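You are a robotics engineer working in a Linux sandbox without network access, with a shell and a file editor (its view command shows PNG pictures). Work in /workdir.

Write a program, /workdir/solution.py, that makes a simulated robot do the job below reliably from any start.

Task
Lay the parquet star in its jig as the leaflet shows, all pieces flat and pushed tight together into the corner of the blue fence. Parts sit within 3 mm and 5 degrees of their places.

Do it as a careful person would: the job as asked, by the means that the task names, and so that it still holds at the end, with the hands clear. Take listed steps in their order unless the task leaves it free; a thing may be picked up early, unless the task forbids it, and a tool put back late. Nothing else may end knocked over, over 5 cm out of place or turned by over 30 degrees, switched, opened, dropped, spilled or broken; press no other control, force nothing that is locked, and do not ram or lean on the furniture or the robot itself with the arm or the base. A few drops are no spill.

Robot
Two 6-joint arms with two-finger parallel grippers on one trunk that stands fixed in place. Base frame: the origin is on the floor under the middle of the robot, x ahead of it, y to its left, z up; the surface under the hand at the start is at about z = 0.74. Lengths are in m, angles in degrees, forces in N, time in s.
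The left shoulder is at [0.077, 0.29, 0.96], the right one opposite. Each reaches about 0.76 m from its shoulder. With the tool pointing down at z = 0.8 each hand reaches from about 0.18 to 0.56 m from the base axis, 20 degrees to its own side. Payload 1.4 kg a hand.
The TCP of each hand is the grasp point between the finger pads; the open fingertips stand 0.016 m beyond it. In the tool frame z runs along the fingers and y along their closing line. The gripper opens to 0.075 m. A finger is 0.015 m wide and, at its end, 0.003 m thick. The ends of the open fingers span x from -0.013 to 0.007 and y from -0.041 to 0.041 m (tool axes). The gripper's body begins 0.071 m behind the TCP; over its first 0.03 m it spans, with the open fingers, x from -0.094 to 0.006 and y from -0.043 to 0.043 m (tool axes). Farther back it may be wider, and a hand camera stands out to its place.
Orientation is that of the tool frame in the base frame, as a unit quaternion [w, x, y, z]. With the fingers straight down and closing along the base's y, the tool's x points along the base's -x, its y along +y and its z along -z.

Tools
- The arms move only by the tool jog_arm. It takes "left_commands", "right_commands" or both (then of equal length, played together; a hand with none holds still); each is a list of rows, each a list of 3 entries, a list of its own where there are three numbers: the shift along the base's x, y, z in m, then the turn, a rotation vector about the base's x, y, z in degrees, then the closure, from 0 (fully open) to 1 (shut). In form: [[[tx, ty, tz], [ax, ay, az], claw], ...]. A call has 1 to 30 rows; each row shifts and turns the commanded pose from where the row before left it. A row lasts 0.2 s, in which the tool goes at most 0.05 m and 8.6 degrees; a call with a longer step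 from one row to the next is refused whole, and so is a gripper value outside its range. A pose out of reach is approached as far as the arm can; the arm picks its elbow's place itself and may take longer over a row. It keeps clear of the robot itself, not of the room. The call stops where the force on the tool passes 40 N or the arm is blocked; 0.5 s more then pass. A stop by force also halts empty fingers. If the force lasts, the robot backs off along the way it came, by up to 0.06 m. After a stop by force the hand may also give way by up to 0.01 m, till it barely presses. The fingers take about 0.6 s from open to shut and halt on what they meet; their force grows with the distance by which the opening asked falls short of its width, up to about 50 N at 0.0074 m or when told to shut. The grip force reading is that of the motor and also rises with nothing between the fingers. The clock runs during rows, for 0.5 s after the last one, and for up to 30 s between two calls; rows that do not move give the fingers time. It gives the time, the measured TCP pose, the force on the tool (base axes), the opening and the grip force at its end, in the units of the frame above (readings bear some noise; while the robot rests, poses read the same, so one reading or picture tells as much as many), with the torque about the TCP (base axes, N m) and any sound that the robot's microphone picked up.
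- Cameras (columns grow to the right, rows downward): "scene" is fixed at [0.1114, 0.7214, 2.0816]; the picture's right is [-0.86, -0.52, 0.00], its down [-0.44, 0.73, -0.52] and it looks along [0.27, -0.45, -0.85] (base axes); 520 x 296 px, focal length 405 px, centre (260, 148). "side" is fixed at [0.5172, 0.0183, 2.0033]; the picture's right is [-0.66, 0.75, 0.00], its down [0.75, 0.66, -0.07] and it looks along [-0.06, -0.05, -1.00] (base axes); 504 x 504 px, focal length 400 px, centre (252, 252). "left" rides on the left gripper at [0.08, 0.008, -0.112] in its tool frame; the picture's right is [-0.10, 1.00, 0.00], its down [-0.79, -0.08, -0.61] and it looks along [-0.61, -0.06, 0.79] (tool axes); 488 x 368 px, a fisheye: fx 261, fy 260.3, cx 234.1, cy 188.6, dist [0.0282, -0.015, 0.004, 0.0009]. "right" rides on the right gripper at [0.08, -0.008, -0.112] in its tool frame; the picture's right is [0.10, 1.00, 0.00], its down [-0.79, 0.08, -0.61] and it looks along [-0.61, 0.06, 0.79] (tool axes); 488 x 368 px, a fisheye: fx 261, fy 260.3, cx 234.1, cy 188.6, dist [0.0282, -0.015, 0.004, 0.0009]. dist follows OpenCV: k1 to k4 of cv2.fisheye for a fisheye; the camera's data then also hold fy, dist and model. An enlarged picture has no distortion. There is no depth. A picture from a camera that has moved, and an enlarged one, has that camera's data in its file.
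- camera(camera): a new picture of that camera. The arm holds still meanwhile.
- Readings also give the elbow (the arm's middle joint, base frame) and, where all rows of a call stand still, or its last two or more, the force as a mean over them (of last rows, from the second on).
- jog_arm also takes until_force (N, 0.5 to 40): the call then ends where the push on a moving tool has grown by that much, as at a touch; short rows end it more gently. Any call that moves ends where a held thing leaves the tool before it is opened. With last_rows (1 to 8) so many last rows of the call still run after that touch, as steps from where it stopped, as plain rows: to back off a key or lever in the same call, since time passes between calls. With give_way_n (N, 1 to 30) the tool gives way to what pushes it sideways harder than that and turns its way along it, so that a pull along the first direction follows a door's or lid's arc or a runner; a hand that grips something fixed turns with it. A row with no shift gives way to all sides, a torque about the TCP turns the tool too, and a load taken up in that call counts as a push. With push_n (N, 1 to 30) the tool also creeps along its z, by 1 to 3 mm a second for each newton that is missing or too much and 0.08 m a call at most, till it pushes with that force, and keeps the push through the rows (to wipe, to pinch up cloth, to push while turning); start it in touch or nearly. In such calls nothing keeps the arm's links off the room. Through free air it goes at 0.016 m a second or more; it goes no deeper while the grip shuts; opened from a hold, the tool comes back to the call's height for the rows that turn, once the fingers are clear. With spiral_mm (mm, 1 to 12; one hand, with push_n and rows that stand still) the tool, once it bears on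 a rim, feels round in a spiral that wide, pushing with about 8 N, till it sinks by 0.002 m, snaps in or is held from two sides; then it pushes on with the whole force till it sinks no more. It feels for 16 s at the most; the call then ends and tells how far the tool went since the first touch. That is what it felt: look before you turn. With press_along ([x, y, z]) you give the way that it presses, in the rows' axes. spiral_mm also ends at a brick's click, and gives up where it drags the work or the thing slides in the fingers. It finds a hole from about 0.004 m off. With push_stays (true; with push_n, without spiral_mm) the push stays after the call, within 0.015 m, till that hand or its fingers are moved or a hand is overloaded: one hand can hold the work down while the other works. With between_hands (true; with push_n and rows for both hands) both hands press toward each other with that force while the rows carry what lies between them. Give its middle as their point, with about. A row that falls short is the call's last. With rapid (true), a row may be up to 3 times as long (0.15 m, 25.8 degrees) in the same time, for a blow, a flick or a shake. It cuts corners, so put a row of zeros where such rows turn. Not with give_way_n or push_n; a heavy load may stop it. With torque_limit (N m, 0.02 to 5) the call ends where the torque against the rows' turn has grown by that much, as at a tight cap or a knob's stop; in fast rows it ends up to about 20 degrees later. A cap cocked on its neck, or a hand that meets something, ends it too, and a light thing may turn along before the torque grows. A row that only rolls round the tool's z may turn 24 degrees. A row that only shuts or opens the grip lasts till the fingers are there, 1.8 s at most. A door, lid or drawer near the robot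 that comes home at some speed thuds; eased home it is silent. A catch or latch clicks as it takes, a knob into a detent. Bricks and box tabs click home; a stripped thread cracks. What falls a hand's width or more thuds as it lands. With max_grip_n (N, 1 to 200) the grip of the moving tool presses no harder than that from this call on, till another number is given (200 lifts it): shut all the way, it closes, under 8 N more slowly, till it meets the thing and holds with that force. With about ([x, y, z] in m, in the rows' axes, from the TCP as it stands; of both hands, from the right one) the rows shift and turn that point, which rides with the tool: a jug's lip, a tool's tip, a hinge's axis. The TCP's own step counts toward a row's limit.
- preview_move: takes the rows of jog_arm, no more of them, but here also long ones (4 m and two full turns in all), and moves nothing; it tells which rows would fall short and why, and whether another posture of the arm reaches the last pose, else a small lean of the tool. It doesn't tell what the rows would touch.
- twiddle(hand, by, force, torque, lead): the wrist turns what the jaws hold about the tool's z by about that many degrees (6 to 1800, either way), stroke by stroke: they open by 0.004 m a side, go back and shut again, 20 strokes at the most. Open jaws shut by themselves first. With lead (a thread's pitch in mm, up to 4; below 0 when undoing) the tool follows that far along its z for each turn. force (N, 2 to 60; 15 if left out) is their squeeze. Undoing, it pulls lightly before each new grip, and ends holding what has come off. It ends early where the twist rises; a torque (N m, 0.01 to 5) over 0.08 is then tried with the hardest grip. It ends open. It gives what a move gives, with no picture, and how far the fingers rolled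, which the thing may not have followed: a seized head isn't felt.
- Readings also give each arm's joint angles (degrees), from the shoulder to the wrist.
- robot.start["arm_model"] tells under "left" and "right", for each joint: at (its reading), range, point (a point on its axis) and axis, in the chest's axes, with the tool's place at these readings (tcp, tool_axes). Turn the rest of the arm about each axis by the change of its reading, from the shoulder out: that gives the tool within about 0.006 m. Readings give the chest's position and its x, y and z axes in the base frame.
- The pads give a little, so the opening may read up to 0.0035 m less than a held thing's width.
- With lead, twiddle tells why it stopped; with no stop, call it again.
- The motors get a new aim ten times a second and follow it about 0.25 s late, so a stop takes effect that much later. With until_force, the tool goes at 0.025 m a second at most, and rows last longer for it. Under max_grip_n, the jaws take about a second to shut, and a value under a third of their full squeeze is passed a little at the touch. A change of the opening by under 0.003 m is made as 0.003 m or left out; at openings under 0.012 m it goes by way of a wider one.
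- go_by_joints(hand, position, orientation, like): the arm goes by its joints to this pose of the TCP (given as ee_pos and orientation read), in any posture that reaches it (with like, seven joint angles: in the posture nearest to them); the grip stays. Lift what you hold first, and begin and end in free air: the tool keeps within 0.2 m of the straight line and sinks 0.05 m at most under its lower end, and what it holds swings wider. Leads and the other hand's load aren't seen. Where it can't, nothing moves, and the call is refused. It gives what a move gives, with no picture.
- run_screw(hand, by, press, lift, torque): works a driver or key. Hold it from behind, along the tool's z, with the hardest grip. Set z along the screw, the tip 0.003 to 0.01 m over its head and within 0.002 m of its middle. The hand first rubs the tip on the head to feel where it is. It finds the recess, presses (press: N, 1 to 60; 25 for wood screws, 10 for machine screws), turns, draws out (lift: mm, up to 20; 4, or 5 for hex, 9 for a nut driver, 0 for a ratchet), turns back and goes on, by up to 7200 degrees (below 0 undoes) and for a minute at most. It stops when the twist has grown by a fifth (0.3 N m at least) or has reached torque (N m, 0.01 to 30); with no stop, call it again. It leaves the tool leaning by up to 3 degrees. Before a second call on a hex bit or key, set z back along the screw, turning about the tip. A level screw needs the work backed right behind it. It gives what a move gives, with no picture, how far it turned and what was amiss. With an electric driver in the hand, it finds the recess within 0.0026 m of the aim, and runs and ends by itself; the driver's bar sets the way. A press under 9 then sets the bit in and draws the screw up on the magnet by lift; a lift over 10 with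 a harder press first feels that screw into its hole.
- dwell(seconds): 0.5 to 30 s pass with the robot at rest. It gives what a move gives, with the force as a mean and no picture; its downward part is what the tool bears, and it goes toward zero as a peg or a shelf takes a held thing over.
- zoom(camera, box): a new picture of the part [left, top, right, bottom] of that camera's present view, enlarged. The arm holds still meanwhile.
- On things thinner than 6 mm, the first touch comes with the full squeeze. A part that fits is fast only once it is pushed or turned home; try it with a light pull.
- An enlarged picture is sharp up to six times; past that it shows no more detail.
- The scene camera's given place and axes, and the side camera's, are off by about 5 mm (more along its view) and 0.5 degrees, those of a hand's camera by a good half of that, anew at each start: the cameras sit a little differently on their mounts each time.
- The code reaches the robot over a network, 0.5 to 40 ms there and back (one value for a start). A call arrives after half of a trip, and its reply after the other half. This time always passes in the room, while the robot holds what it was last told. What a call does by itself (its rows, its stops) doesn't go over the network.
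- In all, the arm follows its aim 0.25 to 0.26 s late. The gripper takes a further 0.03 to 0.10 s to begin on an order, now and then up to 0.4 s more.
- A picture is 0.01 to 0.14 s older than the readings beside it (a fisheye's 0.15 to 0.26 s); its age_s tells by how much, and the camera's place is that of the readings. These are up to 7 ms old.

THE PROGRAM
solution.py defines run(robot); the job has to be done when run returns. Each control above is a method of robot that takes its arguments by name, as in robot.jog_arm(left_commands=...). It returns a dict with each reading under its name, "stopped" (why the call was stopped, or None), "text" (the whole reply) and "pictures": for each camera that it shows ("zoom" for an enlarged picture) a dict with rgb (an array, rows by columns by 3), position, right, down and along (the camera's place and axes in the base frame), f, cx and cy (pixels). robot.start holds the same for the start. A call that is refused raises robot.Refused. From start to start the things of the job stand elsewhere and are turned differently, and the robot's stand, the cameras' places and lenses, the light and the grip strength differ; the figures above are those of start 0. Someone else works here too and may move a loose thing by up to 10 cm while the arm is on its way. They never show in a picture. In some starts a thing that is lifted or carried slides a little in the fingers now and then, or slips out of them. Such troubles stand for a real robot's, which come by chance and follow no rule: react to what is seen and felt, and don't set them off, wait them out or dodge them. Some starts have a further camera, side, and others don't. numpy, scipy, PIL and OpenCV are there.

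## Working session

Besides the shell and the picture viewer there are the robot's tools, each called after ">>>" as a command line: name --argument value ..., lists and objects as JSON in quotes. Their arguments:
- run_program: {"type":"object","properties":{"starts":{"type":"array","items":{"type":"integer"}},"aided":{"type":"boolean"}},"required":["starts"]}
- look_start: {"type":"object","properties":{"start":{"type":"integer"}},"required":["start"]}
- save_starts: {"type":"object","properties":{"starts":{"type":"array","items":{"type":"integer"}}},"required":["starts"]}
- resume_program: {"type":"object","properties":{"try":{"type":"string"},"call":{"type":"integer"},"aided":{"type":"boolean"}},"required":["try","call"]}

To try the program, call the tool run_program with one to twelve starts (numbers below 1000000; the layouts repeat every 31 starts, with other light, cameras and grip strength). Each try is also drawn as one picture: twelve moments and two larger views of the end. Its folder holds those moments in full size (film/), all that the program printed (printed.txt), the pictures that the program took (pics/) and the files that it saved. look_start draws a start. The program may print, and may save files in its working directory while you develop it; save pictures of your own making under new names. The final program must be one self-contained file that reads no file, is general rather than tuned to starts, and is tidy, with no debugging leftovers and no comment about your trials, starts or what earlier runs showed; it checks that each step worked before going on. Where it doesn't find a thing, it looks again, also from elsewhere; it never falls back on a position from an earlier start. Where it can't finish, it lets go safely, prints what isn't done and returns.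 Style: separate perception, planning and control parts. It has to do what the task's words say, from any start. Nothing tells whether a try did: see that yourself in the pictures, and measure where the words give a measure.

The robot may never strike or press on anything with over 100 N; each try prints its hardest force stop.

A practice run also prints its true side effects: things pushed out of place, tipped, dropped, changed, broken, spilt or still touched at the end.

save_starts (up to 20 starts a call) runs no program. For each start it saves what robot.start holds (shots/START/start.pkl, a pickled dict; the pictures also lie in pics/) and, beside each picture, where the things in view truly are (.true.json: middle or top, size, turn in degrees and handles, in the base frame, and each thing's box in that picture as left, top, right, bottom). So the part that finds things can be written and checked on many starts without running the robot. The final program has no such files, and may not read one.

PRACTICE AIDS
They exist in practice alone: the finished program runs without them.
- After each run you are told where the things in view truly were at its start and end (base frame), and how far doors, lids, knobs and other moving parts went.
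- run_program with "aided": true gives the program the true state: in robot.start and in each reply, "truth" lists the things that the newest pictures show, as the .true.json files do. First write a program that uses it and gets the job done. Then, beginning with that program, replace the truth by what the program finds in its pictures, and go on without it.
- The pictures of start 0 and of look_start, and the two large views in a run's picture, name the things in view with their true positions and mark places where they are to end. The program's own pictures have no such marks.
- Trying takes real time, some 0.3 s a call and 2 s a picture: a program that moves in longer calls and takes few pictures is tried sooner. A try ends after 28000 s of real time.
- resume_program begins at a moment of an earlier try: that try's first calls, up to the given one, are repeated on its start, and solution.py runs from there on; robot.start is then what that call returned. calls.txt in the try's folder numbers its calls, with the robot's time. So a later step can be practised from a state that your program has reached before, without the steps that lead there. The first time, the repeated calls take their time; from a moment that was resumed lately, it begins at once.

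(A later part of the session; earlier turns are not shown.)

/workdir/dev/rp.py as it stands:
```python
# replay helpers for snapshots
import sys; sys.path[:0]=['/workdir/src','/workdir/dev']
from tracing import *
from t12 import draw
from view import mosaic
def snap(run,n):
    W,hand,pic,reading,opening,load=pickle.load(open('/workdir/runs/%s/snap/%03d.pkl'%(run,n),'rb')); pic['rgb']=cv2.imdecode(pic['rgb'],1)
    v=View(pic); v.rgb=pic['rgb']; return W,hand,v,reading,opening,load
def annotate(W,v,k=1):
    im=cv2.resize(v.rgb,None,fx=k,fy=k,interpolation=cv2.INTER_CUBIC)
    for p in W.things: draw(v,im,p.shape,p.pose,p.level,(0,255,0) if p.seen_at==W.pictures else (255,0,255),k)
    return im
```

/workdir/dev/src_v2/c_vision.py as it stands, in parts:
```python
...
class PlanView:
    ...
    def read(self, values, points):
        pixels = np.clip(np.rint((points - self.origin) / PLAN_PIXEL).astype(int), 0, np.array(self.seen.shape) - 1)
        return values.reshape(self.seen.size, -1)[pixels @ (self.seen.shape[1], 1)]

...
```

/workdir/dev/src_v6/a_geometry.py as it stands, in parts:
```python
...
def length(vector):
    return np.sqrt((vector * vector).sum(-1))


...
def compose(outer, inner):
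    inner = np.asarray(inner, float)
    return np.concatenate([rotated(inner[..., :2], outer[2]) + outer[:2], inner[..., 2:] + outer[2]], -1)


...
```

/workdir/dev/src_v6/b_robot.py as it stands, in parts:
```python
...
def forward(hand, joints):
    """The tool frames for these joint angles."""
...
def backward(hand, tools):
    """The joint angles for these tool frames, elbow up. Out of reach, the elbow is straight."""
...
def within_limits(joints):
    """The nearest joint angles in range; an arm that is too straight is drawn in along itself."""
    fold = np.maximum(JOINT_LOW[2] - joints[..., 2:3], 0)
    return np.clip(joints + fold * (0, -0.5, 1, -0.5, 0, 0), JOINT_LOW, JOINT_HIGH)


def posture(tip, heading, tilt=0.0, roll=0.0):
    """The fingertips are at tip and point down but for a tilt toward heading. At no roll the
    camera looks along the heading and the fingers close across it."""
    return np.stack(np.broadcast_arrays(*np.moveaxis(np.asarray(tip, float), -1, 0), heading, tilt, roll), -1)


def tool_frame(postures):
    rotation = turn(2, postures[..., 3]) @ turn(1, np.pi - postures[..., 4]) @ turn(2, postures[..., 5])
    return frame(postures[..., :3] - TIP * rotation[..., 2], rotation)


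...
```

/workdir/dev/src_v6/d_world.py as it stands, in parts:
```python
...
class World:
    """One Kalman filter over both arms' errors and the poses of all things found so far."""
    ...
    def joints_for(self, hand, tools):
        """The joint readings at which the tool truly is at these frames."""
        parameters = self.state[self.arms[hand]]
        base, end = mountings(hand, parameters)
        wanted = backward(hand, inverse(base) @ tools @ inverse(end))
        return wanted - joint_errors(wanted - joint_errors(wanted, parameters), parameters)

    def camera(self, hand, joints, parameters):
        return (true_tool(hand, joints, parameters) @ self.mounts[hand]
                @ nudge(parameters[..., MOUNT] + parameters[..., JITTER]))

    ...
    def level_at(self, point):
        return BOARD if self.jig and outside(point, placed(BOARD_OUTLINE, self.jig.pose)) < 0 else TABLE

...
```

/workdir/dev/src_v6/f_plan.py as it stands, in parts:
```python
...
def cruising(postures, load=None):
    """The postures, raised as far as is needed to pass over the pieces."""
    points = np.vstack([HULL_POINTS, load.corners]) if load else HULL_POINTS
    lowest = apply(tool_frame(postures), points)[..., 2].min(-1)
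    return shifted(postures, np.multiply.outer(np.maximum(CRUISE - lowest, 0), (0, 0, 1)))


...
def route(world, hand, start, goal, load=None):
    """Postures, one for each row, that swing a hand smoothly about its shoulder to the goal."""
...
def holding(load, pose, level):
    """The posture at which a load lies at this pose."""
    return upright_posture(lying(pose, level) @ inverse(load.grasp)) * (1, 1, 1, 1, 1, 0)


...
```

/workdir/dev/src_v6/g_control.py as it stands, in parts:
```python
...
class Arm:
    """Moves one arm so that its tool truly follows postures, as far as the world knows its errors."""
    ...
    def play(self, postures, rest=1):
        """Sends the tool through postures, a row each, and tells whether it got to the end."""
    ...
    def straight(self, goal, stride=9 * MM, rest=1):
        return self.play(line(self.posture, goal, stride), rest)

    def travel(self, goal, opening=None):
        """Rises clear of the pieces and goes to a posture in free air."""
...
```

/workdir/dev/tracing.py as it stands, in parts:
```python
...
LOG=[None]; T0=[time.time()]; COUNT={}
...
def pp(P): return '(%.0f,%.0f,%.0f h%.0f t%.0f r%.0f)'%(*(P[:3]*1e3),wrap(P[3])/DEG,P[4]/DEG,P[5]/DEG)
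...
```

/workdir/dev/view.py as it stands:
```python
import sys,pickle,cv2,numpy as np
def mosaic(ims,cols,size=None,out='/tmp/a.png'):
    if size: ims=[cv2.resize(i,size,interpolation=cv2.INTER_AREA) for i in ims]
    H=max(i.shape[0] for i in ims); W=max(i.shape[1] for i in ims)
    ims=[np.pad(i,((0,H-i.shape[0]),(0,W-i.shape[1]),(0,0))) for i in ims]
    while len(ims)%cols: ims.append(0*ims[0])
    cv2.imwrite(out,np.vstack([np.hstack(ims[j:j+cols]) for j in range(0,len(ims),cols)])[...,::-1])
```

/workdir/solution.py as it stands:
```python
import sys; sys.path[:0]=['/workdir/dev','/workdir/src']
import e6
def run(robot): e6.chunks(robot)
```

>>> resume_program --try "042_start166" --call 479 --aided true

```text
start 166: the program ran to its end; ended at 1222 s after 30 calls; force stops 0; side effects: star triangle0 is still touched; picture: runs/047_start166/film.png
truly, at the start (base frame, m): maple diamond middle [0.403, 0.166, 0.749], turned -154.0 degrees; walnut diamond middle [0.287, -0.291, 0.749], turned 100.0 degrees; maple diamond middle [0.289, 0.075, 0.749], turned -67.0 degrees; walnut diamond middle [0.29, -0.154, 0.749], turned -98.0 degrees; maple diamond middle [0.29, -0.414, 0.749], turned -95.0 degrees; walnut diamond middle [0.264, 0.353, 0.749], turned -129.0 degrees; maple diamond middle [0.393, -0.353, 0.749], turned -78.0 degrees; walnut diamond middle [0.43, 0.293, 0.749], turned -12.0 degrees; oak square middle [0.478, 0.421, 0.749], turned 139.0 degrees; cherry triangle middle [0.648, 0.343, 0.749], turned 163.0 degrees; ash border strip middle [0.564, 0.244, 0.749], turned -85.0 degrees; oak square middle [0.48, -0.254, 0.749], turned -98.0 degrees; cherry triangle middle [0.562, -0.526, 0.749], turned 171.0 degrees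; ash border strip middle [0.564, -0.342, 0.749], turned -89.0 degrees; oak square middle [0.291, 0.193, 0.749], turned -162.0 degrees; cherry triangle middle [0.367, 0.451, 0.749], turned -59.0 degrees
truly, at the end (base frame, m): maple diamond middle [0.452, -0.002, 0.761], turned 112.0 degrees; walnut diamond middle [0.424, -0.029, 0.761], turned -22.0 degrees; maple diamond middle [0.423, -0.068, 0.761], turned 23.0 degrees; walnut diamond middle [0.518, -0.068, 0.761], turned 157.0 degrees; maple diamond middle [0.491, -0.095, 0.761], turned -68.0 degrees; walnut diamond middle [0.452, -0.095, 0.761], turned 67.0 degrees; maple diamond middle [0.518, -0.029, 0.761], turned 22.0 degrees; walnut diamond middle [0.491, -0.002, 0.761], turned -113.0 degrees; oak square middle [0.405, 0.017, 0.761], turned 0.0 degrees; cherry triangle middle [0.339, -0.019, 0.856], turned 122.0 degrees; ash border strip middle [0.47, 0.058, 0.761], turned -180.0 degrees; oak square middle [0.537, -0.114, 0.761], turned 180.0 degrees; cherry triangle middle [0.471, 0.025, 0.761], turned -180.0 degrees; ash border strip middle [0.578, -0.049, 0.761], turned 90.0 degrees; oak square middle [0.405, -0.114, 0.761], turned -180.0 degrees; cherry triangle middle [0.473, -0.123, 0.761], turned 0.0 degrees
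top (683,313,855 h-20 t35 r0) lag [-9.12 -0.24 -3.9 ] dj [-0.05  0.65 -0.65 -0.03 -0.08 -0.03] true z [array([-48.44,  22.08,  -6.5 ])] 0.178
0 (680,303,855 h-21 t35 r0) lag [-6.55  0.54 -2.4 ] dj [-0.13 -0.14  0.8  -0.82 -0.17  0.06] true z [array([-44.47,  24.06,  -4.5 ])] 0.189
  later (680,303,855 h-21 t35 r0) lag [-6.56  0.43 -2.3 ] dj [-0.12 -0.14  0.78 -0.8  -0.16  0.07] true z [array([-44.47,  24.06,  -4.5 ])] 0.19
3 (661,251,855 h-25 t35 r0) lag [2.19 0.92 3.43] dj [-0.01 -0.86  1.23 -1.34  0.3   0.01] true z [array([-49.82,  21.99, -19.5 ])] 0.191
  later (661,251,855 h-25 t35 r0) lag [0.   0.7  0.05] dj [-0.02 -0.67  1.39 -1.05  0.18  0.02] true z [array([-32.82,  21.99,  -4.5 ])] 0.169
6 (612,161,855 h-33 t35 r0) lag [-3.21  0.3  -6.85] dj [ 0.07  0.33  0.64 -0.12  0.11  0.1 ] true z [array([-38.44,  21.5 , -18.5 ])] 0.183
  later (612,161,855 h-33 t35 r0) lag [-1.68 -0.38 -5.07] dj [ 0.06  0.35  0.35 -0.18 -0.06  0.01] true z [array([-24.44,  19.5 ,  -3.5 ])] 0.184
9 (533,67,855 h-42 t35 r0) lag [-0.8  -0.58 -3.05] dj [ 0.23  0.23  0.24 -0.3   0.43  0.08] true z [array([-20.53,  16.84,  -0.5 ])] 0.175
  later (533,67,855 h-42 t35 r0) lag [-0.94 -0.89 -2.89] dj [ 0.23  0.3   0.04 -0.07  0.3   0.1 ] true z [array([-20.53,  16.84,  -0.5 ])] 0.166
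12 (446,2,855 h-51 t35 r0) lag [-0.39  1.07 -3.  ] dj [-0.13  0.31  0.11 -0.06 -0.14 -0.  ] true z [array([-17.63,  16.8 ,   0.5 ])] 0.167
  later (446,2,855 h-51 t35 r0) lag [-0.45  1.47 -2.79] dj [-0.06  0.17  0.28 -0.16  0.13 -0.  ] true z [array([-17.63,  17.8 ,   0.5 ])] 0.191
15 (380,-29,855 h-58 t35 r0) lag [-2.11  1.05 -1.66] dj [ 0.04 -0.06  0.36  0.04 -0.08  0.14] true z [array([-17.77,  15.41,   1.5 ])] 0.192
18 (353,-39,855 h-61 t35 r0) lag [-0.81  1.63 -2.62] dj [-0.03  0.17  0.21  0.04  0.06 -0.11] true z [array([-16.46,  16.  ,   1.5 ])] 0.193
21 (350,-39,855 h-61 t35 r0) lag [-0.84  1.83 -2.84] dj [-0.02  0.15  0.31 -0.05  0.13 -0.04] true z [array([-16.09,  15.73,   0.5 ])] 0.194
rest (350,-39,855 h-61 t35 r0) lag [-0.84  1.83 -2.84] dj [-0.02  0.15  0.31 -0.05  0.13 -0.04] true z [array([-16.09,  15.73,   0.5 ])] 0.162
```

```bash
cd /workdir/dev; cat >> e6.py <<'E'
def probe(robot,up=80):
    LOG[0]=open('log.txt','w')
    W,hand,v,reading,op,load=snap('042_start166',111)
    a=Arm(robot,W,hand); a.load=load; a.asked=0; a.posture=load.origin
    a.aim=forward(hand,within_limits(W.joints_for(hand,tool_frame(load.origin))))
    goal=compose(W.jig.pose,np.array([-.244,-.093,122*DEG]))
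    f_plan.CRUISE+=up*MM
    g=cruising(holding(load,goal,W.level_at(goal[:2])),load)
    top=cruising(a.posture,load); a.straight(top,12*MM,0)
    def true():
        r=robot.camera(camera='left'); tr=r.get('truth',[]); tr=tr['things'] if isinstance(tr,dict) else tr
        t=[x for x in tr if 'triangle' in x['name'] and x['centre'][2]>.79]
        return np.r_[np.array(t[0]['centre'])*1e3,t[0]['tilt']] if t else np.full(4,np.nan)
    def trial(s,e,ks):
        path=route(W,hand,s,e,load); J=W.joints_for(hand,tool_frame(path)); print(pp(s),pp(e),len(path))
        for k in ks:
            a.travel(s); a.play(path[:k],0); lag=a.lag; t0=true(); a.play([],4); t1=true()
            print('  ',k,'J',J[k-1,:4]/DEG,'dJ',(J[k-1]-J[k-2])[:4]/DEG,'dev',t0-t1,'lag',(lag-a.lag)*1e3)
    trial(top,g,(4,6,8,10,12,14,17))
    P=lambda x,y,h,t:cruising(posture((x,y,.75),h*DEG,t*DEG),load)
    trial(P(.56,.3,0,12),P(.3,.3,0,12),(3,5,7,9,11))
    trial(P(.3,.3,0,12),P(.56,.3,0,12),(5,7,9,11))
    trial(P(.42,.45,10,12),P(.42,.0,-50,12),(7,11,15))
E
sed -i 's/chunks/probe/' ../solution.py
```

```text
(no output)
```

>>> resume_program --try "042_start166" --call 479 --aided true

```text
start 166: the program ran to its end; ended at 1336 s after 98 calls; force stops 0; side effects: star triangle0 is still touched; picture: runs/048_start166/film.png
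truly, at the start (base frame, m): maple diamond middle [0.403, 0.166, 0.749], turned -154.0 degrees; walnut diamond middle [0.287, -0.291, 0.749], turned 100.0 degrees; maple diamond middle [0.289, 0.075, 0.749], turned -67.0 degrees; walnut diamond middle [0.29, -0.154, 0.749], turned -98.0 degrees; maple diamond middle [0.29, -0.414, 0.749], turned -95.0 degrees; walnut diamond middle [0.264, 0.353, 0.749], turned -129.0 degrees; maple diamond middle [0.393, -0.353, 0.749], turned -78.0 degrees; walnut diamond middle [0.43, 0.293, 0.749], turned -12.0 degrees; oak square middle [0.478, 0.421, 0.749], turned 139.0 degrees; cherry triangle middle [0.648, 0.343, 0.749], turned 163.0 degrees; ash border strip middle [0.564, 0.244, 0.749], turned -85.0 degrees; oak square middle [0.48, -0.254, 0.749], turned -98.0 degrees; cherry triangle middle [0.562, -0.526, 0.749], turned 171.0 degrees; ash border strip middle [0.564, -0.342, 0.749], turned -89.0 degrees; oak square middle [0.291, 0.193, 0.749], turned -162.0 degrees; cherry triangle middle [0.367, 0.451, 0.749], turned -59.0 degrees
truly, at the end (base frame, m): maple diamond middle [0.452, -0.002, 0.761], turned 112.0 degrees; walnut diamond middle [0.424, -0.029, 0.761], turned -22.0 degrees; maple diamond middle [0.423, -0.068, 0.761], turned 23.0 degrees; walnut diamond middle [0.518, -0.068, 0.761], turned 157.0 degrees; maple diamond middle [0.491, -0.095, 0.761], turned -68.0 degrees; walnut diamond middle [0.452, -0.095, 0.761], turned 67.0 degrees; maple diamond middle [0.518, -0.029, 0.761], turned 22.0 degrees; walnut diamond middle [0.491, -0.002, 0.761], turned -113.0 degrees; oak square middle [0.405, 0.017, 0.761], turned 0.0 degrees; cherry triangle middle [0.461, 0.222, 0.895], turned 158.0 degrees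; ash border strip middle [0.47, 0.058, 0.761], turned -180.0 degrees; oak square middle [0.537, -0.114, 0.761], turned 180.0 degrees; cherry triangle middle [0.471, 0.025, 0.761], turned -180.0 degrees; ash border strip middle [0.578, -0.049, 0.761], turned 90.0 degrees; oak square middle [0.405, -0.114, 0.761], turned -180.0 degrees; cherry triangle middle [0.473, -0.123, 0.761], turned 0.0 degrees
(683,313,875 h-20 t35 r0) (350,-39,875 h-61 t35 r0) 23
   4 J [-3.54 73.2  14.85 64.78] dJ [ 1.11 -0.13 -0.    0.08] dev [0. 0. 0. 0.] lag [-0.08  0.11 -0.2 ]
   6 J [ 0.32 62.32 36.13 54.19] dJ [ 2.21 -6.74 13.23 -6.59] dev [-12.   0. -14.   1.] lag [1.21 0.03 2.57]
   8 J [ 6.29 52.98 53.66 45.73] dJ [ 3.22 -4.44  8.21 -3.92] dev [-25.   2. -24.   3.] lag [ 2.95 -0.32  5.03]
   10 J [13.84 44.8  68.24 38.99] dJ [ 3.92 -4.    7.02 -3.2 ] dev [-28.   7. -27.   3.] lag [ 3.53 -0.51  5.09]
   12 J [22.13 37.4  80.74 33.55] dJ [ 4.17 -3.59  5.99 -2.57] dev [-30.  11. -26.   3.] lag [ 2.07 -0.36  3.43]
   14 J [30.17 30.97 91.03 29.38] dJ [ 3.93 -3.08  4.85 -1.92] dev [-39.  23. -43.   7.] lag [ 1.85 -1.05  1.23]
   17 J [ 39.78  23.78 101.82  25.43] dJ [ 2.75 -2.02  2.95 -1.03] dev [-32.  27. -38.   5.] lag [-1.43  1.24 -1.98]
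(560,300,889 h0 t12 r0) (300,300,889 h0 t12 r0) 12
   3 J [-1.85 47.59 55.18 70.87] dJ [ 0.   -6.92 12.56 -5.64] dev [-25.  -1. -24.   4.] lag [ 1.81 -0.07  0.86]
   5 J [-1.83 30.51 83.5  59.62] dJ [ 0.01 -8.83 14.14 -5.31] dev [-32.  -1. -29.   4.] lag [2.97 0.3  2.23]
   7 J [ -1.79  13.16 107.77  52.7 ] dJ [ 0.02 -8.46 11.22 -2.75] dev [-31.  -2. -32.   4.] lag [2.62 0.01 0.83]
   9 J [ -1.75  -0.31 122.94  50.99] dJ [ 0.02 -5.96  6.29 -0.33] dev [-24.  -1. -23.   4.] lag [ 2.68  0.13 -1.17]
   11 J [ -1.72  -6.   128.32  51.3 ] dJ [ 0.01 -1.78  1.62  0.16] dev [-22.  -1. -17.   4.] lag [-0.61  0.15 -0.91]
(300,300,889 h0 t12 r0) (560,300,889 h0 t12 r0) 12
   5 J [ -1.79  13.16 107.77  52.7 ] dJ [-0.02  7.51 -8.88  1.37] dev [0. 0. 0. 0.] lag [-0.23  0.01 -0.05]
   7 J [-1.83 30.51 83.5  59.62] dJ [ -0.02   8.88 -13.05   4.17] dev [0. 0. 0. 0.] lag [-0.61 -0.29  0.1 ]
   9 J [-1.85 47.59 55.18 70.87] dJ [ -0.01   8.26 -14.19   5.93] dev [ 8.  1.  8. -2.] lag [1.04 0.69 1.6 ]
   11 J [-1.85 58.76 34.61 80.26] dJ [-0.    4.25 -8.01  3.76] dev [20.  1. 25. -4.] lag [-3.3  -0.27 -3.36]
(420,450,889 h10 t12 r0) (420,0,889 h-50 t12 r0) 28
   7 J [-17.81  27.79  87.73  58.43] dJ [ 2.12  0.62 -0.93  0.3 ] dev [0. 0. 0. 0.] lag [-0.1   0.01 -0.1 ]
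   11 J [-5.23 31.5  81.99 60.4 ] dJ [ 3.67  1.09 -1.72  0.6 ] dev [0. 0. 0. 0.] lag [0.2 0.2 0.1]
   15 J [11.08 36.52 73.82 63.41] dJ [ 4.16  1.31 -2.17  0.83] dev [0. 0. 0. 0.] lag [0.01 0.21 0.09]
```

```bash
cd /workdir; tail -n 99 runs/048_start166/calls.txt | awk '{printf "%s %s %.1f | ", $1,$4,$2-p; p=$2; if(NR%5==1) print ""}'; ls runs/048_start166/pics | tail -4; cat runs/048_start166/pics/$(ls runs/048_start166/pics | grep json | head -1) | cut -c1-700
```

```text
479 jog_arm 1203.8 | 
480 jog_arm 3.0 | 481 jog_arm 1.3 | 482 jog_arm 1.4 | 483 camera 0.0 | 484 jog_arm 1.4 | 
485 camera 0.0 | 486 jog_arm 1.8 | 487 jog_arm 1.7 | 488 camera 0.1 | 489 jog_arm 1.3 | 
490 camera 0.1 | 491 jog_arm 3.5 | 492 jog_arm 2.2 | 493 camera 0.0 | 494 jog_arm 1.4 | 
495 camera 0.0 | 496 jog_arm 3.8 | 497 jog_arm 1.3 | 498 jog_arm 2.6 | 499 camera 0.0 | 
500 jog_arm 1.4 | 501 camera 0.0 | 502 jog_arm 3.2 | 503 jog_arm 2.9 | 504 camera 0.1 | 
505 jog_arm 1.3 | 506 camera 0.1 | 507 jog_arm 3.9 | 508 jog_arm 3.4 | 509 camera 0.0 | 
510 jog_arm 1.4 | 511 camera 0.0 | 512 jog_arm 4.4 | 513 jog_arm 3.9 | 514 camera 0.1 | 
515 jog_arm 1.3 | 516 camera 0.1 | 517 jog_arm 4.9 | 518 jog_arm 1.2 | 519 camera 0.0 | 
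520 jog_arm 1.4 | 521 camera 0.0 | 522 jog_arm 1.8 | 523 jog_arm 1.5 | 524 camera 0.0 | 
525 jog_arm 1.4 | 526 camera 0.1 | 527 jog_arm 2.3 | 528 jog_arm 2.0 | 529 camera 0.0 | 
530 jog_arm 1.4 | 531 camera 0.0 | 532 jog_arm 2.6 | 533 jog_arm 2.3 | 534 camera 0.0 | 
535 jog_arm 1.4 | 536 camera 0.0 | 537 jog_arm 3.2 | 538 jog_arm 2.8 | 539 camera 0.0 | 
540 jog_arm 1.3 | 541 camera 0.1 | 542 jog_arm 1.4 | 543 jog_arm 1.3 | 544 jog_arm 1.6 | 
545 camera 0.0 | 546 jog_arm 1.3 | 547 camera 0.1 | 548 jog_arm 2.4 | 549 jog_arm 1.9 | 
550 camera 0.0 | 551 jog_arm 1.4 | 552 camera 0.0 | 553 jog_arm 2.6 | 554 jog_arm 2.3 | 
555 camera 0.1 | 556 jog_arm 1.3 | 557 camera 0.1 | 558 jog_arm 3.1 | 559 jog_arm 2.8 | 
560 camera 0.0 | 561 jog_arm 1.4 | 562 camera 0.0 | 563 jog_arm 3.2 | 564 jog_arm 1.9 | 
565 camera 0.1 | 566 jog_arm 1.3 | 567 camera 0.1 | 568 jog_arm 2.1 | 569 jog_arm 2.9 | 
570 camera 0.0 | 571 jog_arm 1.4 | 572 camera 0.0 | 573 jog_arm 3.0 | 574 jog_arm 3.5 | 
575 camera 0.1 | 576 jog_arm 1.3 | 577 camera 0.1 | 635_left.json
635_left.png
637_left.json
637_left.png
{"position": [0.5274, 0.3628, 0.9293], "right": [0.3859, 0.9218, 0.0357], "down": [0.3498, -0.182, 0.919], "along": [0.8537, -0.3421, -0.3927], "f": 261.0, "cx": 234.1, "cy": 188.6, "fy": 260.3, "dist": [0.0282, -0.015, 0.004, 0.0009], "model": "fisheye", "age_s": 0.171}
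```

```bash
cd /workdir/dev; cat >> e6.py <<'E'
def series(robot,up=80):
    LOG[0]=open('log.txt','w')
    W,hand,v,reading,op,load=snap('042_start166',111)
    a=Arm(robot,W,hand); a.load=load; a.asked=0; a.posture=load.origin
    a.aim=forward(hand,within_limits(W.joints_for(hand,tool_frame(load.origin))))
    f_plan.CRUISE+=up*MM
    top=cruising(a.posture,load); a.straight(top,12*MM,0)
    def true():
        r=robot.camera(camera='left'); tr=r.get('truth',[]); tr=tr['things'] if isinstance(tr,dict) else tr
        t=[x for x in tr if 'triangle' in x['name'] and x['centre'][2]>.79]
        return np.r_[r['time'],np.array(t[0]['centre'])*1e3,t[0]['tilt'],np.array(r['left_ee_pos'])*1e3,r['left_joint angles']] if t else np.full(15,np.nan)
    P=lambda x,y,h,t:cruising(posture((x,y,.75),h*DEG,t*DEG),load)
    s,e=P(.56,.3,0,12),P(.3,.3,0,12)
    for stride,n in ((40,7),(20,2),(10,2),(5,2)):
        a.travel(s); a.play([],3); N=int(180/stride)+1
        a.play(s+np.outer(np.linspace(0,1,N+1)[1:],(e-s)*.7),0); rows=[]
        for i in range(n):
            rows.append(true()); time.sleep(.07)
        a.play([],4); last=true(); print('stride',stride)
        for r in rows: d=r-last; print('  t %.2f'%(r[0]-rows[0][0]),'true',d[1:5],'read',d[5:8],'J',d[8:])
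E
sed -i 's/probe/series/' ../solution.py
```

```text
(no output)
```

>>> resume_program --try "042_start166" --call 479 --aided true

```text
start 166: the program crashed; ended at 1215 s after 6 calls; force stops 0; side effects: star triangle0 is still touched; picture: runs/049_start166/film.png
truly, at the start (base frame, m): maple diamond middle [0.403, 0.166, 0.749], turned -154.0 degrees; walnut diamond middle [0.287, -0.291, 0.749], turned 100.0 degrees; maple diamond middle [0.289, 0.075, 0.749], turned -67.0 degrees; walnut diamond middle [0.29, -0.154, 0.749], turned -98.0 degrees; maple diamond middle [0.29, -0.414, 0.749], turned -95.0 degrees; walnut diamond middle [0.264, 0.353, 0.749], turned -129.0 degrees; maple diamond middle [0.393, -0.353, 0.749], turned -78.0 degrees; walnut diamond middle [0.43, 0.293, 0.749], turned -12.0 degrees; oak square middle [0.478, 0.421, 0.749], turned 139.0 degrees; cherry triangle middle [0.648, 0.343, 0.749], turned 163.0 degrees; ash border strip middle [0.564, 0.244, 0.749], turned -85.0 degrees; oak square middle [0.48, -0.254, 0.749], turned -98.0 degrees; cherry triangle middle [0.562, -0.526, 0.749], turned 171.0 degrees; ash border strip middle [0.564, -0.342, 0.749], turned -89.0 degrees; oak square middle [0.291, 0.193, 0.749], turned -162.0 degrees; cherry triangle middle [0.367, 0.451, 0.749], turned -59.0 degrees
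truly, at the end (base frame, m): maple diamond middle [0.452, -0.002, 0.761], turned 112.0 degrees; walnut diamond middle [0.424, -0.029, 0.761], turned -22.0 degrees; maple diamond middle [0.423, -0.068, 0.761], turned 23.0 degrees; walnut diamond middle [0.518, -0.068, 0.761], turned 157.0 degrees; maple diamond middle [0.491, -0.095, 0.761], turned -68.0 degrees; walnut diamond middle [0.452, -0.095, 0.761], turned 67.0 degrees; maple diamond middle [0.518, -0.029, 0.761], turned 22.0 degrees; walnut diamond middle [0.491, -0.002, 0.761], turned -113.0 degrees; oak square middle [0.405, 0.017, 0.761], turned 0.0 degrees; cherry triangle middle [0.351, 0.314, 0.889], turned -177.0 degrees; ash border strip middle [0.47, 0.058, 0.761], turned -180.0 degrees; oak square middle [0.537, -0.114, 0.761], turned 180.0 degrees; cherry triangle middle [0.471, 0.025, 0.761], turned -180.0 degrees; ash border strip middle [0.578, -0.049, 0.761], turned 90.0 degrees; oak square middle [0.405, -0.114, 0.761], turned -180.0 degrees; cherry triangle middle [0.473, -0.123, 0.761], turned 0.0 degrees
Traceback (most recent call last):
  File "solution.py", line 3, in run
    def run(robot): e6.series(robot)
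                    ~~~~~~~~~^^^^^^^
  File "/workdir/dev/e6.py", line 73, in series
    rows.append(true()); time.sleep(.07)
                ~~~~^^
  File "/workdir/dev/e6.py", line 66, in true
    return np.r_[r['time'],np.array(t[0]['centre'])*1e3,t[0]['tilt'],np.array(r['left_ee_pos'])*1e3,r['left_joint angles']] if t else np.full(15,np.nan)
                 ~^^^^^^^^
KeyError: 'time'
```

```bash
cd /workdir/dev; python - <<'E'
s=open('e6.py').read()
s=s.replace("np.r_[r['time'],np.array(t[0]['centre'])*1e3,t[0]['tilt'],np.array(r['left_ee_pos'])*1e3,r['left_joint angles']] if t else np.full(15,np.nan)","np.r_[r['pictures']['left']['age_s'],np.array(t[0]['centre'])*1e3,t[0]['tilt'],np.array(r['pictures']['left']['position'])*1e3] if t else np.full(8,np.nan)")
s=s.replace("print('  t %.2f'%(r[0]-rows[0][0]),'true',d[1:5],'read',d[5:8],'J',d[8:])","print('  age %.2f'%r[0],'true',d[1:5],'read',d[5:8])")
open('e6.py','w').write(s)
E
```

```text
(no output)
```

>>> resume_program --try "042_start166" --call 479 --aided true

```text
start 166: the program ran to its end; ended at 1247 s after 35 calls; force stops 0; side effects: star triangle0 is still touched; picture: runs/050_start166/film.png
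truly, at the start (base frame, m): maple diamond middle [0.403, 0.166, 0.749], turned -154.0 degrees; walnut diamond middle [0.287, -0.291, 0.749], turned 100.0 degrees; maple diamond middle [0.289, 0.075, 0.749], turned -67.0 degrees; walnut diamond middle [0.29, -0.154, 0.749], turned -98.0 degrees; maple diamond middle [0.29, -0.414, 0.749], turned -95.0 degrees; walnut diamond middle [0.264, 0.353, 0.749], turned -129.0 degrees; maple diamond middle [0.393, -0.353, 0.749], turned -78.0 degrees; walnut diamond middle [0.43, 0.293, 0.749], turned -12.0 degrees; oak square middle [0.478, 0.421, 0.749], turned 139.0 degrees; cherry triangle middle [0.648, 0.343, 0.749], turned 163.0 degrees; ash border strip middle [0.564, 0.244, 0.749], turned -85.0 degrees; oak square middle [0.48, -0.254, 0.749], turned -98.0 degrees; cherry triangle middle [0.562, -0.526, 0.749], turned 171.0 degrees; ash border strip middle [0.564, -0.342, 0.749], turned -89.0 degrees; oak square middle [0.291, 0.193, 0.749], turned -162.0 degrees; cherry triangle middle [0.367, 0.451, 0.749], turned -59.0 degrees
truly, at the end (base frame, m): maple diamond middle [0.452, -0.002, 0.761], turned 112.0 degrees; walnut diamond middle [0.424, -0.029, 0.761], turned -22.0 degrees; maple diamond middle [0.423, -0.068, 0.761], turned 23.0 degrees; walnut diamond middle [0.518, -0.068, 0.761], turned 157.0 degrees; maple diamond middle [0.491, -0.095, 0.761], turned -68.0 degrees; walnut diamond middle [0.452, -0.095, 0.761], turned 67.0 degrees; maple diamond middle [0.518, -0.029, 0.761], turned 22.0 degrees; walnut diamond middle [0.491, -0.002, 0.761], turned -113.0 degrees; oak square middle [0.405, 0.017, 0.761], turned 0.0 degrees; cherry triangle middle [0.351, 0.314, 0.891], turned -177.0 degrees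; ash border strip middle [0.47, 0.058, 0.761], turned -180.0 degrees; oak square middle [0.537, -0.114, 0.761], turned 180.0 degrees; cherry triangle middle [0.471, 0.025, 0.761], turned -180.0 degrees; ash border strip middle [0.578, -0.049, 0.761], turned 90.0 degrees; oak square middle [0.405, -0.114, 0.761], turned -180.0 degrees; cherry triangle middle [0.473, -0.123, 0.761], turned 0.0 degrees
stride 40
  age 0.19 true [-50.  -3. -41.   7.] read [ 1.1  0.3 -1.5]
  age 0.19 true [-48.  -3. -39.   7.] read [ 1.3  0.3 -1.8]
  age 0.17 true [-47.  -3. -37.   7.] read [ 0.6  0.2 -2.8]
  age 0.19 true [-46.  -3. -34.   7.] read [ 0.4  0.3 -2.8]
  age 0.18 true [-45.  -3. -31.   7.] read [ 0.1  0.3 -2.1]
  age 0.19 true [-42.  -2. -29.   6.] read [-0.8  0.3 -1.5]
  age 0.17 true [-38.  -2. -26.   6.] read [-1.   0.  -0.8]
stride 20
  age 0.18 true [-34.  -2. -23.   6.] read [ 0.6  0.2 -0.6]
  age 0.17 true [-31.  -1. -21.   5.] read [ 0.3  0.2 -0.3]
stride 10
  age 0.17 true [0. 0. 0. 0.] read [ 0.3 -0.1  0.1]
  age 0.18 true [0. 0. 0. 0.] read [0.1 0.  0. ]
stride 5
  age 0.17 true [0. 0. 0. 0.] read [0.1 0.  0. ]
  age 0.18 true [0. 0. 0. 0.] read [0.1 0.  0. ]
```

```bash
cd /workdir; sed -n 1,175p src/d_world.py
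```

```text
from c_vision import *

# ======================================================================================
# Perception: the estimate of where the arms and the things truly are
# ======================================================================================

# Per arm: joint offsets and gains, sag under load, the tool's length, camera mount, shoulder
# mount, passing joint errors, and the noise of one picture's pose.
OFFSETS, GAINS, SAG, STRETCH, MOUNT, BASE, PASSING, JITTER = (
    slice(a, b) for a, b in itertools.pairwise((0, 6, 12, 15, 16, 22, 28, 34, 40)))
ARM_SPREAD = np.r_[[2 * DEG] * 6, [0.01] * 6, 0.02, 0.02, 0.06, 5 * MM, [3 * MM] * 3, [0.3 * DEG] * 3,
                   [8 * MM] * 3, [0.3 * DEG] * 3, [0.15 * DEG] * 3, [0.3 * DEG] * 3, [0.5 * MM] * 3, [0.1 * DEG] * 3]
USUAL_JOINTS = np.array([0, 20, 90, 60, 90, 0]) * DEG
UNSURE = np.array([10 * MM, 10 * MM, 10 * DEG])
# The pieces are sought all over the table, the fence's corner in the part that lies before the robot.
TABLE_AREA = np.array([(0.12, -0.76), (0.92, 0.76)])
JIG_AREA_MIDDLE, JIG_AREA_REACH = np.array([0.61, 0.1, 0]), 0.22
CLEAR_SCORE, SURE_SCORE, FAINT_SCORE, FAIR_SCORE = 0.8, 0.62, 0.5, 0.45
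LEAST_ELEVATION = 24 * DEG


def joint_errors(joints, parameters):
    """By how much the joints truly stand beyond their readings."""
    _, lift, elbow, bend, _, _ = np.moveaxis(joints, -1, 0)
    levers = np.sin(np.stack([lift, lift + elbow - ELBOW_STRAIGHT, lift + elbow + bend], -1)) * (0.85, 0.5, 0.16)
    errors = parameters[..., OFFSETS] + parameters[..., PASSING] + parameters[..., GAINS] * (joints - USUAL_JOINTS)
    errors[..., 1:4] += parameters[..., SAG] * np.cumsum(levers[..., ::-1], -1)[..., ::-1]
    return errors


def mountings(hand, parameters):
    """The errors of an arm's frames at its two ends."""
    return (frame(shoulder(hand)) @ nudge(parameters[..., BASE]) @ frame(-shoulder(hand)),
            frame(parameters[..., STRETCH] * (0, 0, 1)))


def true_tool(hand, joints, parameters):
    base, end = mountings(hand, parameters)
    return base @ forward(hand, joints + joint_errors(joints, parameters)) @ end


def camera_on_hand(view, mount, opening):
    """The error of a hand camera's mount and its covariance, from the fingers' outline."""
    lines = [along((line + (0, opening / 2, 0)) * (1, side, 1), 2 * MM) for line in FINGER_OUTLINE for side in (1, -1)]
    points, tangents, legs = map(np.concatenate, zip(*lines))
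    edges = Edges(points, tangents, np.where(legs < 3 * MM, 3.0, 0.4), np.zeros(len(legs), int))

    def model(state):
        return inverse(mount @ nudge(state))[..., None, :, :]

    shifts = [np.r_[x, y, 0, 0, 0, 0] * MM for x in range(-8, 9) for y in range(-8, 9)]
    start = max(shifts, key=lambda shift: edges.support(view, model(shift)) @ edges.weights)
    return fit_edges(view, edges, model, np.zeros(6), np.diag(ARM_SPREAD[MOUNT] ** 2), (4, 3, 2), start)


class Thing:
    """The jig or a piece. Its pose is part of the world's state.

    Pictures hardly show whether a strip stands on its edge, so `on_edge` tells if that is known otherwise.
    """

    def __init__(self, world, shape):
        self.world, self.shape = world, shape
        self.index = len(world.state) + np.arange(3)
        self.level = TABLE
        self.present = True
        self.in_hand = False
        self.score = 0.0
        self.sightings = 0
        self.misses = 0.0
        self.searches = 0
        self.seen_at = -1
        self.on_edge = False if shape is STRIP else None
        self.seen_to = []

    def sighted(self, score):
        self.score, self.seen_at, self.misses, self.searches = score, self.world.pictures, 0.0, 0
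        self.sightings += 1

    @property
    def pose(self):
        return self.world.state[self.index]

    @property
    def frame(self):
        return lying(self.pose, self.level)

    @property
    def outline(self):
        return placed(self.shape.outline, self.pose)

    @property
    def top(self):
        return raised(self.outline, self.level + THICKNESS)


@dataclass
class Load:
    """A piece in a hand, with its frame in that of the tool and the posture at which it was taken."""
    piece: Thing
    grasp: np.ndarray
    origin: np.ndarray
    score: float = 0.0

    @property
    def corners(self):
        return apply(self.grasp, self.piece.shape.corners)


class Leaflet:
    """The leaflet behind the jig, which the hands must not touch. It shows as a bright plate."""

    def __init__(self):
        self.places = np.array(list(itertools.product(np.arange(70, 141, 7) * MM, np.arange(-200, 1, 7) * MM,
                                                      np.arange(-12, 13, 2.4) * DEG)))
        self.evidence = -1e-3 * length(self.places - self.places.mean(0))
        lower_rim = np.array([(-1, 0.4), (-1, 0), (1, 0), (1, 0.4)]) * (LEAFLET_WIDTH / 2, LEAFLET_HEIGHT)
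        rim, tangents, _ = along(lower_rim, 0.022)
        inward = tangents[:, ::-1] * (-5 * MM, 5 * MM)
        across, up = np.vstack([rim + inward, rim - inward]).T
        self.probes = np.c_[up * np.cos(LEAFLET_SLOPE), across, 5 * MM + up * np.sin(LEAFLET_SLOPE)]

    def watch(self, view, jig):
        local = apply(inverse(view.camera) @ lying(compose(jig.pose, self.places), TABLE), self.probes)
        seen = view.shows(local.reshape(-1, 3)).reshape(len(local), 2, -1).all(1)
        inner, outer = view.sample(view.pixels(local))[..., 0].reshape(len(local), 2, -1).swapaxes(0, 1)
        self.evidence += (np.tanh((inner - np.maximum(outer, -0.1)) / 0.25) * seen).sum(1)

    def outline(self, jig):
        pose = compose(jig.pose, self.places[self.evidence.argmax()])
        return placed(box(-10 * MM, 0.2, -LEAFLET_WIDTH / 2 - 4 * MM, LEAFLET_WIDTH / 2 + 4 * MM), pose)

    def planes(self, jig):
        outline = self.outline(jig)
        face = np.r_[normals(outline)[3] * np.sin(LEAFLET_SLOPE), np.cos(LEAFLET_SLOPE)]
        slope = np.r_[face, -face @ raised(outline[0], TABLE + 5 * MM)]
        return np.vstack([prism_planes(outline, 0, TABLE + LEAFLET_HEIGHT), slope])


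class World:
    """One Kalman filter over both arms' errors and the poses of all things found so far."""

    def __init__(self, start):
        self.state = np.zeros(2 * len(ARM_SPREAD))
        self.covariance = np.diag(np.tile(ARM_SPREAD, 2) ** 2)
        self.arms = dict(zip(HANDS, np.arange(len(self.state)).reshape(2, -1)))
        self.mounts, self.last_joints, self.white, self.spots = {}, {}, {}, []
        self.jig, self.leaflet, self.pieces, self.pictures = None, Leaflet(), [], 0
        self.rng, self.surprised, self.mishaps = np.random.default_rng(0), False, []
        for hand in HANDS:
            tool = read_tool(start, hand)
            self.mounts[hand] = inverse(tool) @ View(start["pictures"][hand]).reported
            self.last_joints[hand] = backward(hand, tool)

    # ---- the arms

    def tool(self, hand, reading):
        """Where the tool truly is when it reads as this frame."""
        return true_tool(hand, backward(hand, reading), self.state[self.arms[hand]])

    def joints_for(self, hand, tools):
        """The joint readings at which the tool truly is at these frames."""
        parameters = self.state[self.arms[hand]]
        base, end = mountings(hand, parameters)
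        wanted = backward(hand, inverse(base) @ tools @ inverse(end))
        return wanted - joint_errors(wanted - joint_errors(wanted, parameters), parameters)

    def camera(self, hand, joints, parameters):
        return (true_tool(hand, joints, parameters) @ self.mounts[hand]
                @ nudge(parameters[..., MOUNT] + parameters[..., JITTER]))

    def calibrate_mount(self, hand, view, opening):
        self.restart(self.arms[hand][MOUNT], *camera_on_hand(view, self.mounts[hand], opening))

    def restart(self, index, mean, covariance):
```

```bash
cd /workdir/dev; cat > e7.py <<'E'
from rp import *
def go(robot):
    W=World(robot.start)
    for hand in HANDS:
        a=Arm(robot,W,hand); s=HANDS[hand]
        def at(el):
            xs=np.arange(.25,.75,.001); P=posture(np.c_[xs,xs*0+.33*s,xs*0+.86],0,20*DEG); J=backward(hand,tool_frame(P))
            return P[np.argmin(abs(J[:,2]-el*DEG))]
        def pic():
            im=robot.camera(camera=hand)['pictures'][hand]['rgb']; return cv2.cvtColor(im,cv2.COLOR_RGB2GRAY)
        def shift(i0,i1):
            m=np.zeros_like(i0); m[20:140,120:370]=255
            p=cv2.goodFeaturesToTrack(i1,60,.03,5,mask=m)
            q,ok,_=cv2.calcOpticalFlowPyrLK(i1,i0,p,None,maxLevel=4)
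            return np.median((q-p)[ok[:,0]>0,0],0)
        a.travel(at(30)); a.play([],20); out=[]
        for el in (40,55,80,120,55,30,120):
            g=at(el); n=int(length((g-a.posture)[:3])/.045)+1
            a.play(a.posture+np.outer(np.arange(1,n+1)/n,g-a.posture),0); i0=pic(); a.play([],15); i1=pic()
            out.append('%d(%d):%.0f'%(el,n,shift(i0,i1)[1]))
        print(hand,' '.join(out))
        a.travel(posture((.26,.42*s,.95),0,0))
E
cat > ../solution.py <<'E'
import sys; sys.path[:0]=['/workdir/dev','/workdir/src']
import e7
def run(robot): e7.go(robot)
E
```

```text
(no output)
```

>>> run_program --starts '[166,160,161,162]' --aided true

```text
start 166: the program ran to its end; ended at 92 s after 63 calls; force stops 0; side effects: none; picture: runs/051_start166/film.png
truly, at the start (base frame, m): maple diamond middle [0.403, 0.166, 0.749], turned -154.0 degrees; walnut diamond middle [0.287, -0.291, 0.749], turned 100.0 degrees; maple diamond middle [0.289, 0.075, 0.749], turned -67.0 degrees; walnut diamond middle [0.29, -0.154, 0.749], turned -98.0 degrees; maple diamond middle [0.29, -0.414, 0.749], turned -95.0 degrees; walnut diamond middle [0.264, 0.353, 0.749], turned -129.0 degrees; maple diamond middle [0.393, -0.353, 0.749], turned -78.0 degrees; walnut diamond middle [0.43, 0.293, 0.749], turned -12.0 degrees; oak square middle [0.478, 0.421, 0.749], turned 139.0 degrees; cherry triangle middle [0.648, 0.343, 0.749], turned 163.0 degrees; ash border strip middle [0.564, 0.244, 0.749], turned -85.0 degrees; oak square middle [0.48, -0.254, 0.749], turned -98.0 degrees; cherry triangle middle [0.562, -0.526, 0.749], turned 171.0 degrees; ash border strip middle [0.564, -0.342, 0.749], turned -89.0 degrees; oak square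 middle [0.291, 0.193, 0.749], turned -162.0 degrees; cherry triangle middle [0.367, 0.451, 0.749], turned -59.0 degrees
truly, at the end (base frame, m): maple diamond middle [0.403, 0.166, 0.749], turned -154.0 degrees; walnut diamond middle [0.287, -0.291, 0.749], turned 100.0 degrees; maple diamond middle [0.289, 0.075, 0.749], turned -67.0 degrees; walnut diamond middle [0.29, -0.154, 0.749], turned -98.0 degrees; maple diamond middle [0.29, -0.414, 0.749], turned -95.0 degrees; walnut diamond middle [0.264, 0.353, 0.749], turned -129.0 degrees; maple diamond middle [0.393, -0.353, 0.749], turned -78.0 degrees; walnut diamond middle [0.43, 0.293, 0.749], turned -12.0 degrees; oak square middle [0.478, 0.421, 0.749], turned 139.0 degrees; cherry triangle middle [0.648, 0.343, 0.749], turned 163.0 degrees; ash border strip middle [0.564, 0.244, 0.749], turned -85.0 degrees; oak square middle [0.48, -0.254, 0.749], turned -98.0 degrees; cherry triangle middle [0.562, -0.526, 0.749], turned 171.0 degrees; ash border strip middle [0.564, -0.342, 0.749], turned -89.0 degrees; oak square middle [0.291, 0.193, 0.749], turned -162.0 degrees; cherry triangle middle [0.367, 0.451, 0.749], turned -59.0 degrees
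left 40(1):31 55(1):24 80(2):14 120(4):-1 55(5):-20 30(1):-37 120(5):14
right 40(1):-9 55(1):-9 80(2):-3 120(4):-4 55(5):3 30(1):6 120(5):-52

start 160: the program ran to its end; ended at 91 s after 62 calls; force stops 0; side effects: none; picture: runs/051_start160/film.png
truly, at the start (base frame, m): maple diamond middle [0.416, 0.21, 0.749], turned -92.0 degrees; walnut diamond middle [0.389, -0.393, 0.749], turned 56.0 degrees; maple diamond middle [0.496, 0.174, 0.749], turned -101.0 degrees; walnut diamond middle [0.462, -0.246, 0.749], turned 3.0 degrees; maple diamond middle [0.404, -0.536, 0.749], turned -96.0 degrees; walnut diamond middle [0.384, 0.406, 0.749], turned -61.0 degrees; maple diamond middle [0.485, -0.39, 0.749], turned -101.0 degrees; walnut diamond middle [0.503, 0.333, 0.749], turned -67.0 degrees; oak square middle [0.578, 0.214, 0.749], turned 78.0 degrees; cherry triangle middle [0.467, 0.482, 0.749], turned -86.0 degrees; ash border strip middle [0.658, 0.245, 0.749], turned -89.0 degrees; oak square middle [0.587, -0.264, 0.749], turned -83.0 degrees; cherry triangle middle [0.486, -0.537, 0.749], turned -99.0 degrees; ash border strip middle [0.665, -0.355, 0.749], turned -90.0 degrees; oak square middle [0.397, 0.071, 0.749], turned -93.0 degrees; cherry triangle middle [0.646, 0.451, 0.749], turned 45.0 degrees
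truly, at the end (base frame, m): maple diamond middle [0.416, 0.21, 0.749], turned -92.0 degrees; walnut diamond middle [0.389, -0.393, 0.749], turned 56.0 degrees; maple diamond middle [0.496, 0.174, 0.749], turned -101.0 degrees; walnut diamond middle [0.462, -0.246, 0.749], turned 3.0 degrees; maple diamond middle [0.404, -0.536, 0.749], turned -96.0 degrees; walnut diamond middle [0.384, 0.406, 0.749], turned -61.0 degrees; maple diamond middle [0.485, -0.39, 0.749], turned -101.0 degrees; walnut diamond middle [0.503, 0.333, 0.749], turned -67.0 degrees; oak square middle [0.578, 0.214, 0.749], turned 78.0 degrees; cherry triangle middle [0.467, 0.482, 0.749], turned -86.0 degrees; ash border strip middle [0.658, 0.245, 0.749], turned -89.0 degrees; oak square middle [0.587, -0.264, 0.749], turned -83.0 degrees; cherry triangle middle [0.486, -0.537, 0.749], turned -99.0 degrees; ash border strip middle [0.665, -0.355, 0.749], turned -90.0 degrees; oak square middle [0.397, 0.071, 0.749], turned -93.0 degrees; cherry triangle middle [0.646, 0.451, 0.749], turned 45.0 degrees
left 40(1):-2 55(1):-0 80(2):-3 120(4):-4 55(5):1 30(1):-0 120(5):-7
right 40(1):-11 55(1):-10 80(2):-2 120(4):-2 55(5):1 30(1):8 120(5):-43

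start 161: the program ran to its end; ended at 91 s after 62 calls; force stops 0; side effects: none; picture: runs/051_start161/film.png
truly, at the start (base frame, m): maple diamond middle [0.352, 0.208, 0.749], turned -121.0 degrees; walnut diamond middle [0.353, -0.318, 0.749], turned -93.0 degrees; maple diamond middle [0.521, 0.218, 0.749], turned 14.0 degrees; walnut diamond middle [0.339, -0.13, 0.749], turned -63.0 degrees; maple diamond middle [0.355, -0.458, 0.749], turned -89.0 degrees; walnut diamond middle [0.314, 0.458, 0.749], turned 95.0 degrees; maple diamond middle [0.43, -0.359, 0.749], turned -91.0 degrees; walnut diamond middle [0.422, 0.345, 0.749], turned -109.0 degrees; oak square middle [0.324, 0.105, 0.749], turned 175.0 degrees; cherry triangle middle [0.534, 0.382, 0.749], turned -25.0 degrees; ash border strip middle [0.612, 0.301, 0.749], turned -92.0 degrees; oak square middle [0.754, -0.29, 0.749], turned 157.0 degrees; cherry triangle middle [0.549, -0.386, 0.749], turned 90.0 degrees; ash border strip middle [0.625, -0.289, 0.749], turned -89.0 degrees; oak square middle [0.405, 0.491, 0.749], turned -49.0 degrees; cherry triangle middle [0.59, 0.528, 0.749], turned 86.0 degrees
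truly, at the end (base frame, m): maple diamond middle [0.352, 0.208, 0.749], turned -121.0 degrees; walnut diamond middle [0.353, -0.318, 0.749], turned -93.0 degrees; maple diamond middle [0.521, 0.218, 0.749], turned 14.0 degrees; walnut diamond middle [0.339, -0.13, 0.749], turned -63.0 degrees; maple diamond middle [0.355, -0.458, 0.749], turned -89.0 degrees; walnut diamond middle [0.314, 0.458, 0.749], turned 95.0 degrees; maple diamond middle [0.43, -0.359, 0.749], turned -91.0 degrees; walnut diamond middle [0.422, 0.345, 0.749], turned -109.0 degrees; oak square middle [0.324, 0.105, 0.749], turned 175.0 degrees; cherry triangle middle [0.534, 0.382, 0.749], turned -25.0 degrees; ash border strip middle [0.612, 0.301, 0.749], turned -92.0 degrees; oak square middle [0.754, -0.29, 0.749], turned 157.0 degrees; cherry triangle middle [0.549, -0.386, 0.749], turned 90.0 degrees; ash border strip middle [0.625, -0.289, 0.749], turned -89.0 degrees; oak square middle [0.405, 0.491, 0.749], turned -49.0 degrees; cherry triangle middle [0.59, 0.528, 0.749], turned 86.0 degrees
left 40(1):-14 55(1):-9 80(2):-2 120(4):-4 55(5):3 30(1):6 120(5):-58
right 40(1):-12 55(1):-7 80(2):-2 120(4):-1 55(5):1 30(1):7 120(5):-34

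start 162: the program ran to its end; ended at 89 s after 62 calls; force stops 0; side effects: none; picture: runs/051_start162/film.png
truly, at the start (base frame, m): maple diamond middle [0.288, 0.146, 0.749], turned -110.0 degrees; walnut diamond middle [0.252, -0.189, 0.749], turned -85.0 degrees; maple diamond middle [0.296, 0.273, 0.749], turned -175.0 degrees; walnut diamond middle [0.369, -0.241, 0.749], turned -87.0 degrees; maple diamond middle [0.274, -0.369, 0.749], turned -155.0 degrees; walnut diamond middle [0.319, 0.387, 0.749], turned 95.0 degrees; maple diamond middle [0.471, -0.346, 0.749], turned -90.0 degrees; walnut diamond middle [0.384, 0.368, 0.749], turned -91.0 degrees; oak square middle [0.394, 0.201, 0.749], turned -90.0 degrees; cherry triangle middle [0.461, 0.286, 0.749], turned -72.0 degrees; ash border strip middle [0.551, 0.31, 0.749], turned -98.0 degrees; oak square middle [0.465, -0.25, 0.749], turned -93.0 degrees; cherry triangle middle [0.36, -0.491, 0.749], turned -169.0 degrees; ash border strip middle [0.546, -0.435, 0.749], turned -87.0 degrees; oak square middle [0.715, 0.265, 0.749], turned -109.0 degrees; cherry triangle middle [0.503, 0.508, 0.749], turned -22.0 degrees
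truly, at the end (base frame, m): maple diamond middle [0.288, 0.146, 0.749], turned -110.0 degrees; walnut diamond middle [0.252, -0.189, 0.749], turned -85.0 degrees; maple diamond middle [0.296, 0.273, 0.749], turned -175.0 degrees; walnut diamond middle [0.369, -0.241, 0.749], turned -87.0 degrees; maple diamond middle [0.274, -0.369, 0.749], turned -155.0 degrees; walnut diamond middle [0.319, 0.387, 0.749], turned 95.0 degrees; maple diamond middle [0.471, -0.346, 0.749], turned -90.0 degrees; walnut diamond middle [0.384, 0.368, 0.749], turned -91.0 degrees; oak square middle [0.394, 0.201, 0.749], turned -90.0 degrees; cherry triangle middle [0.461, 0.286, 0.749], turned -72.0 degrees; ash border strip middle [0.551, 0.31, 0.749], turned -98.0 degrees; oak square middle [0.465, -0.25, 0.749], turned -93.0 degrees; cherry triangle middle [0.36, -0.491, 0.749], turned -169.0 degrees; ash border strip middle [0.546, -0.435, 0.749], turned -87.0 degrees; oak square middle [0.715, 0.265, 0.749], turned -109.0 degrees; cherry triangle middle [0.503, 0.508, 0.749], turned -22.0 degrees
left 40(1):-3 55(1):-3 80(2):-5 120(4):-7 55(5):4 30(1):1 120(5):-10
right 40(1):19 55(1):14 80(2):2 120(4):-4 55(5):-4 30(1):-27 120(5):39
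```

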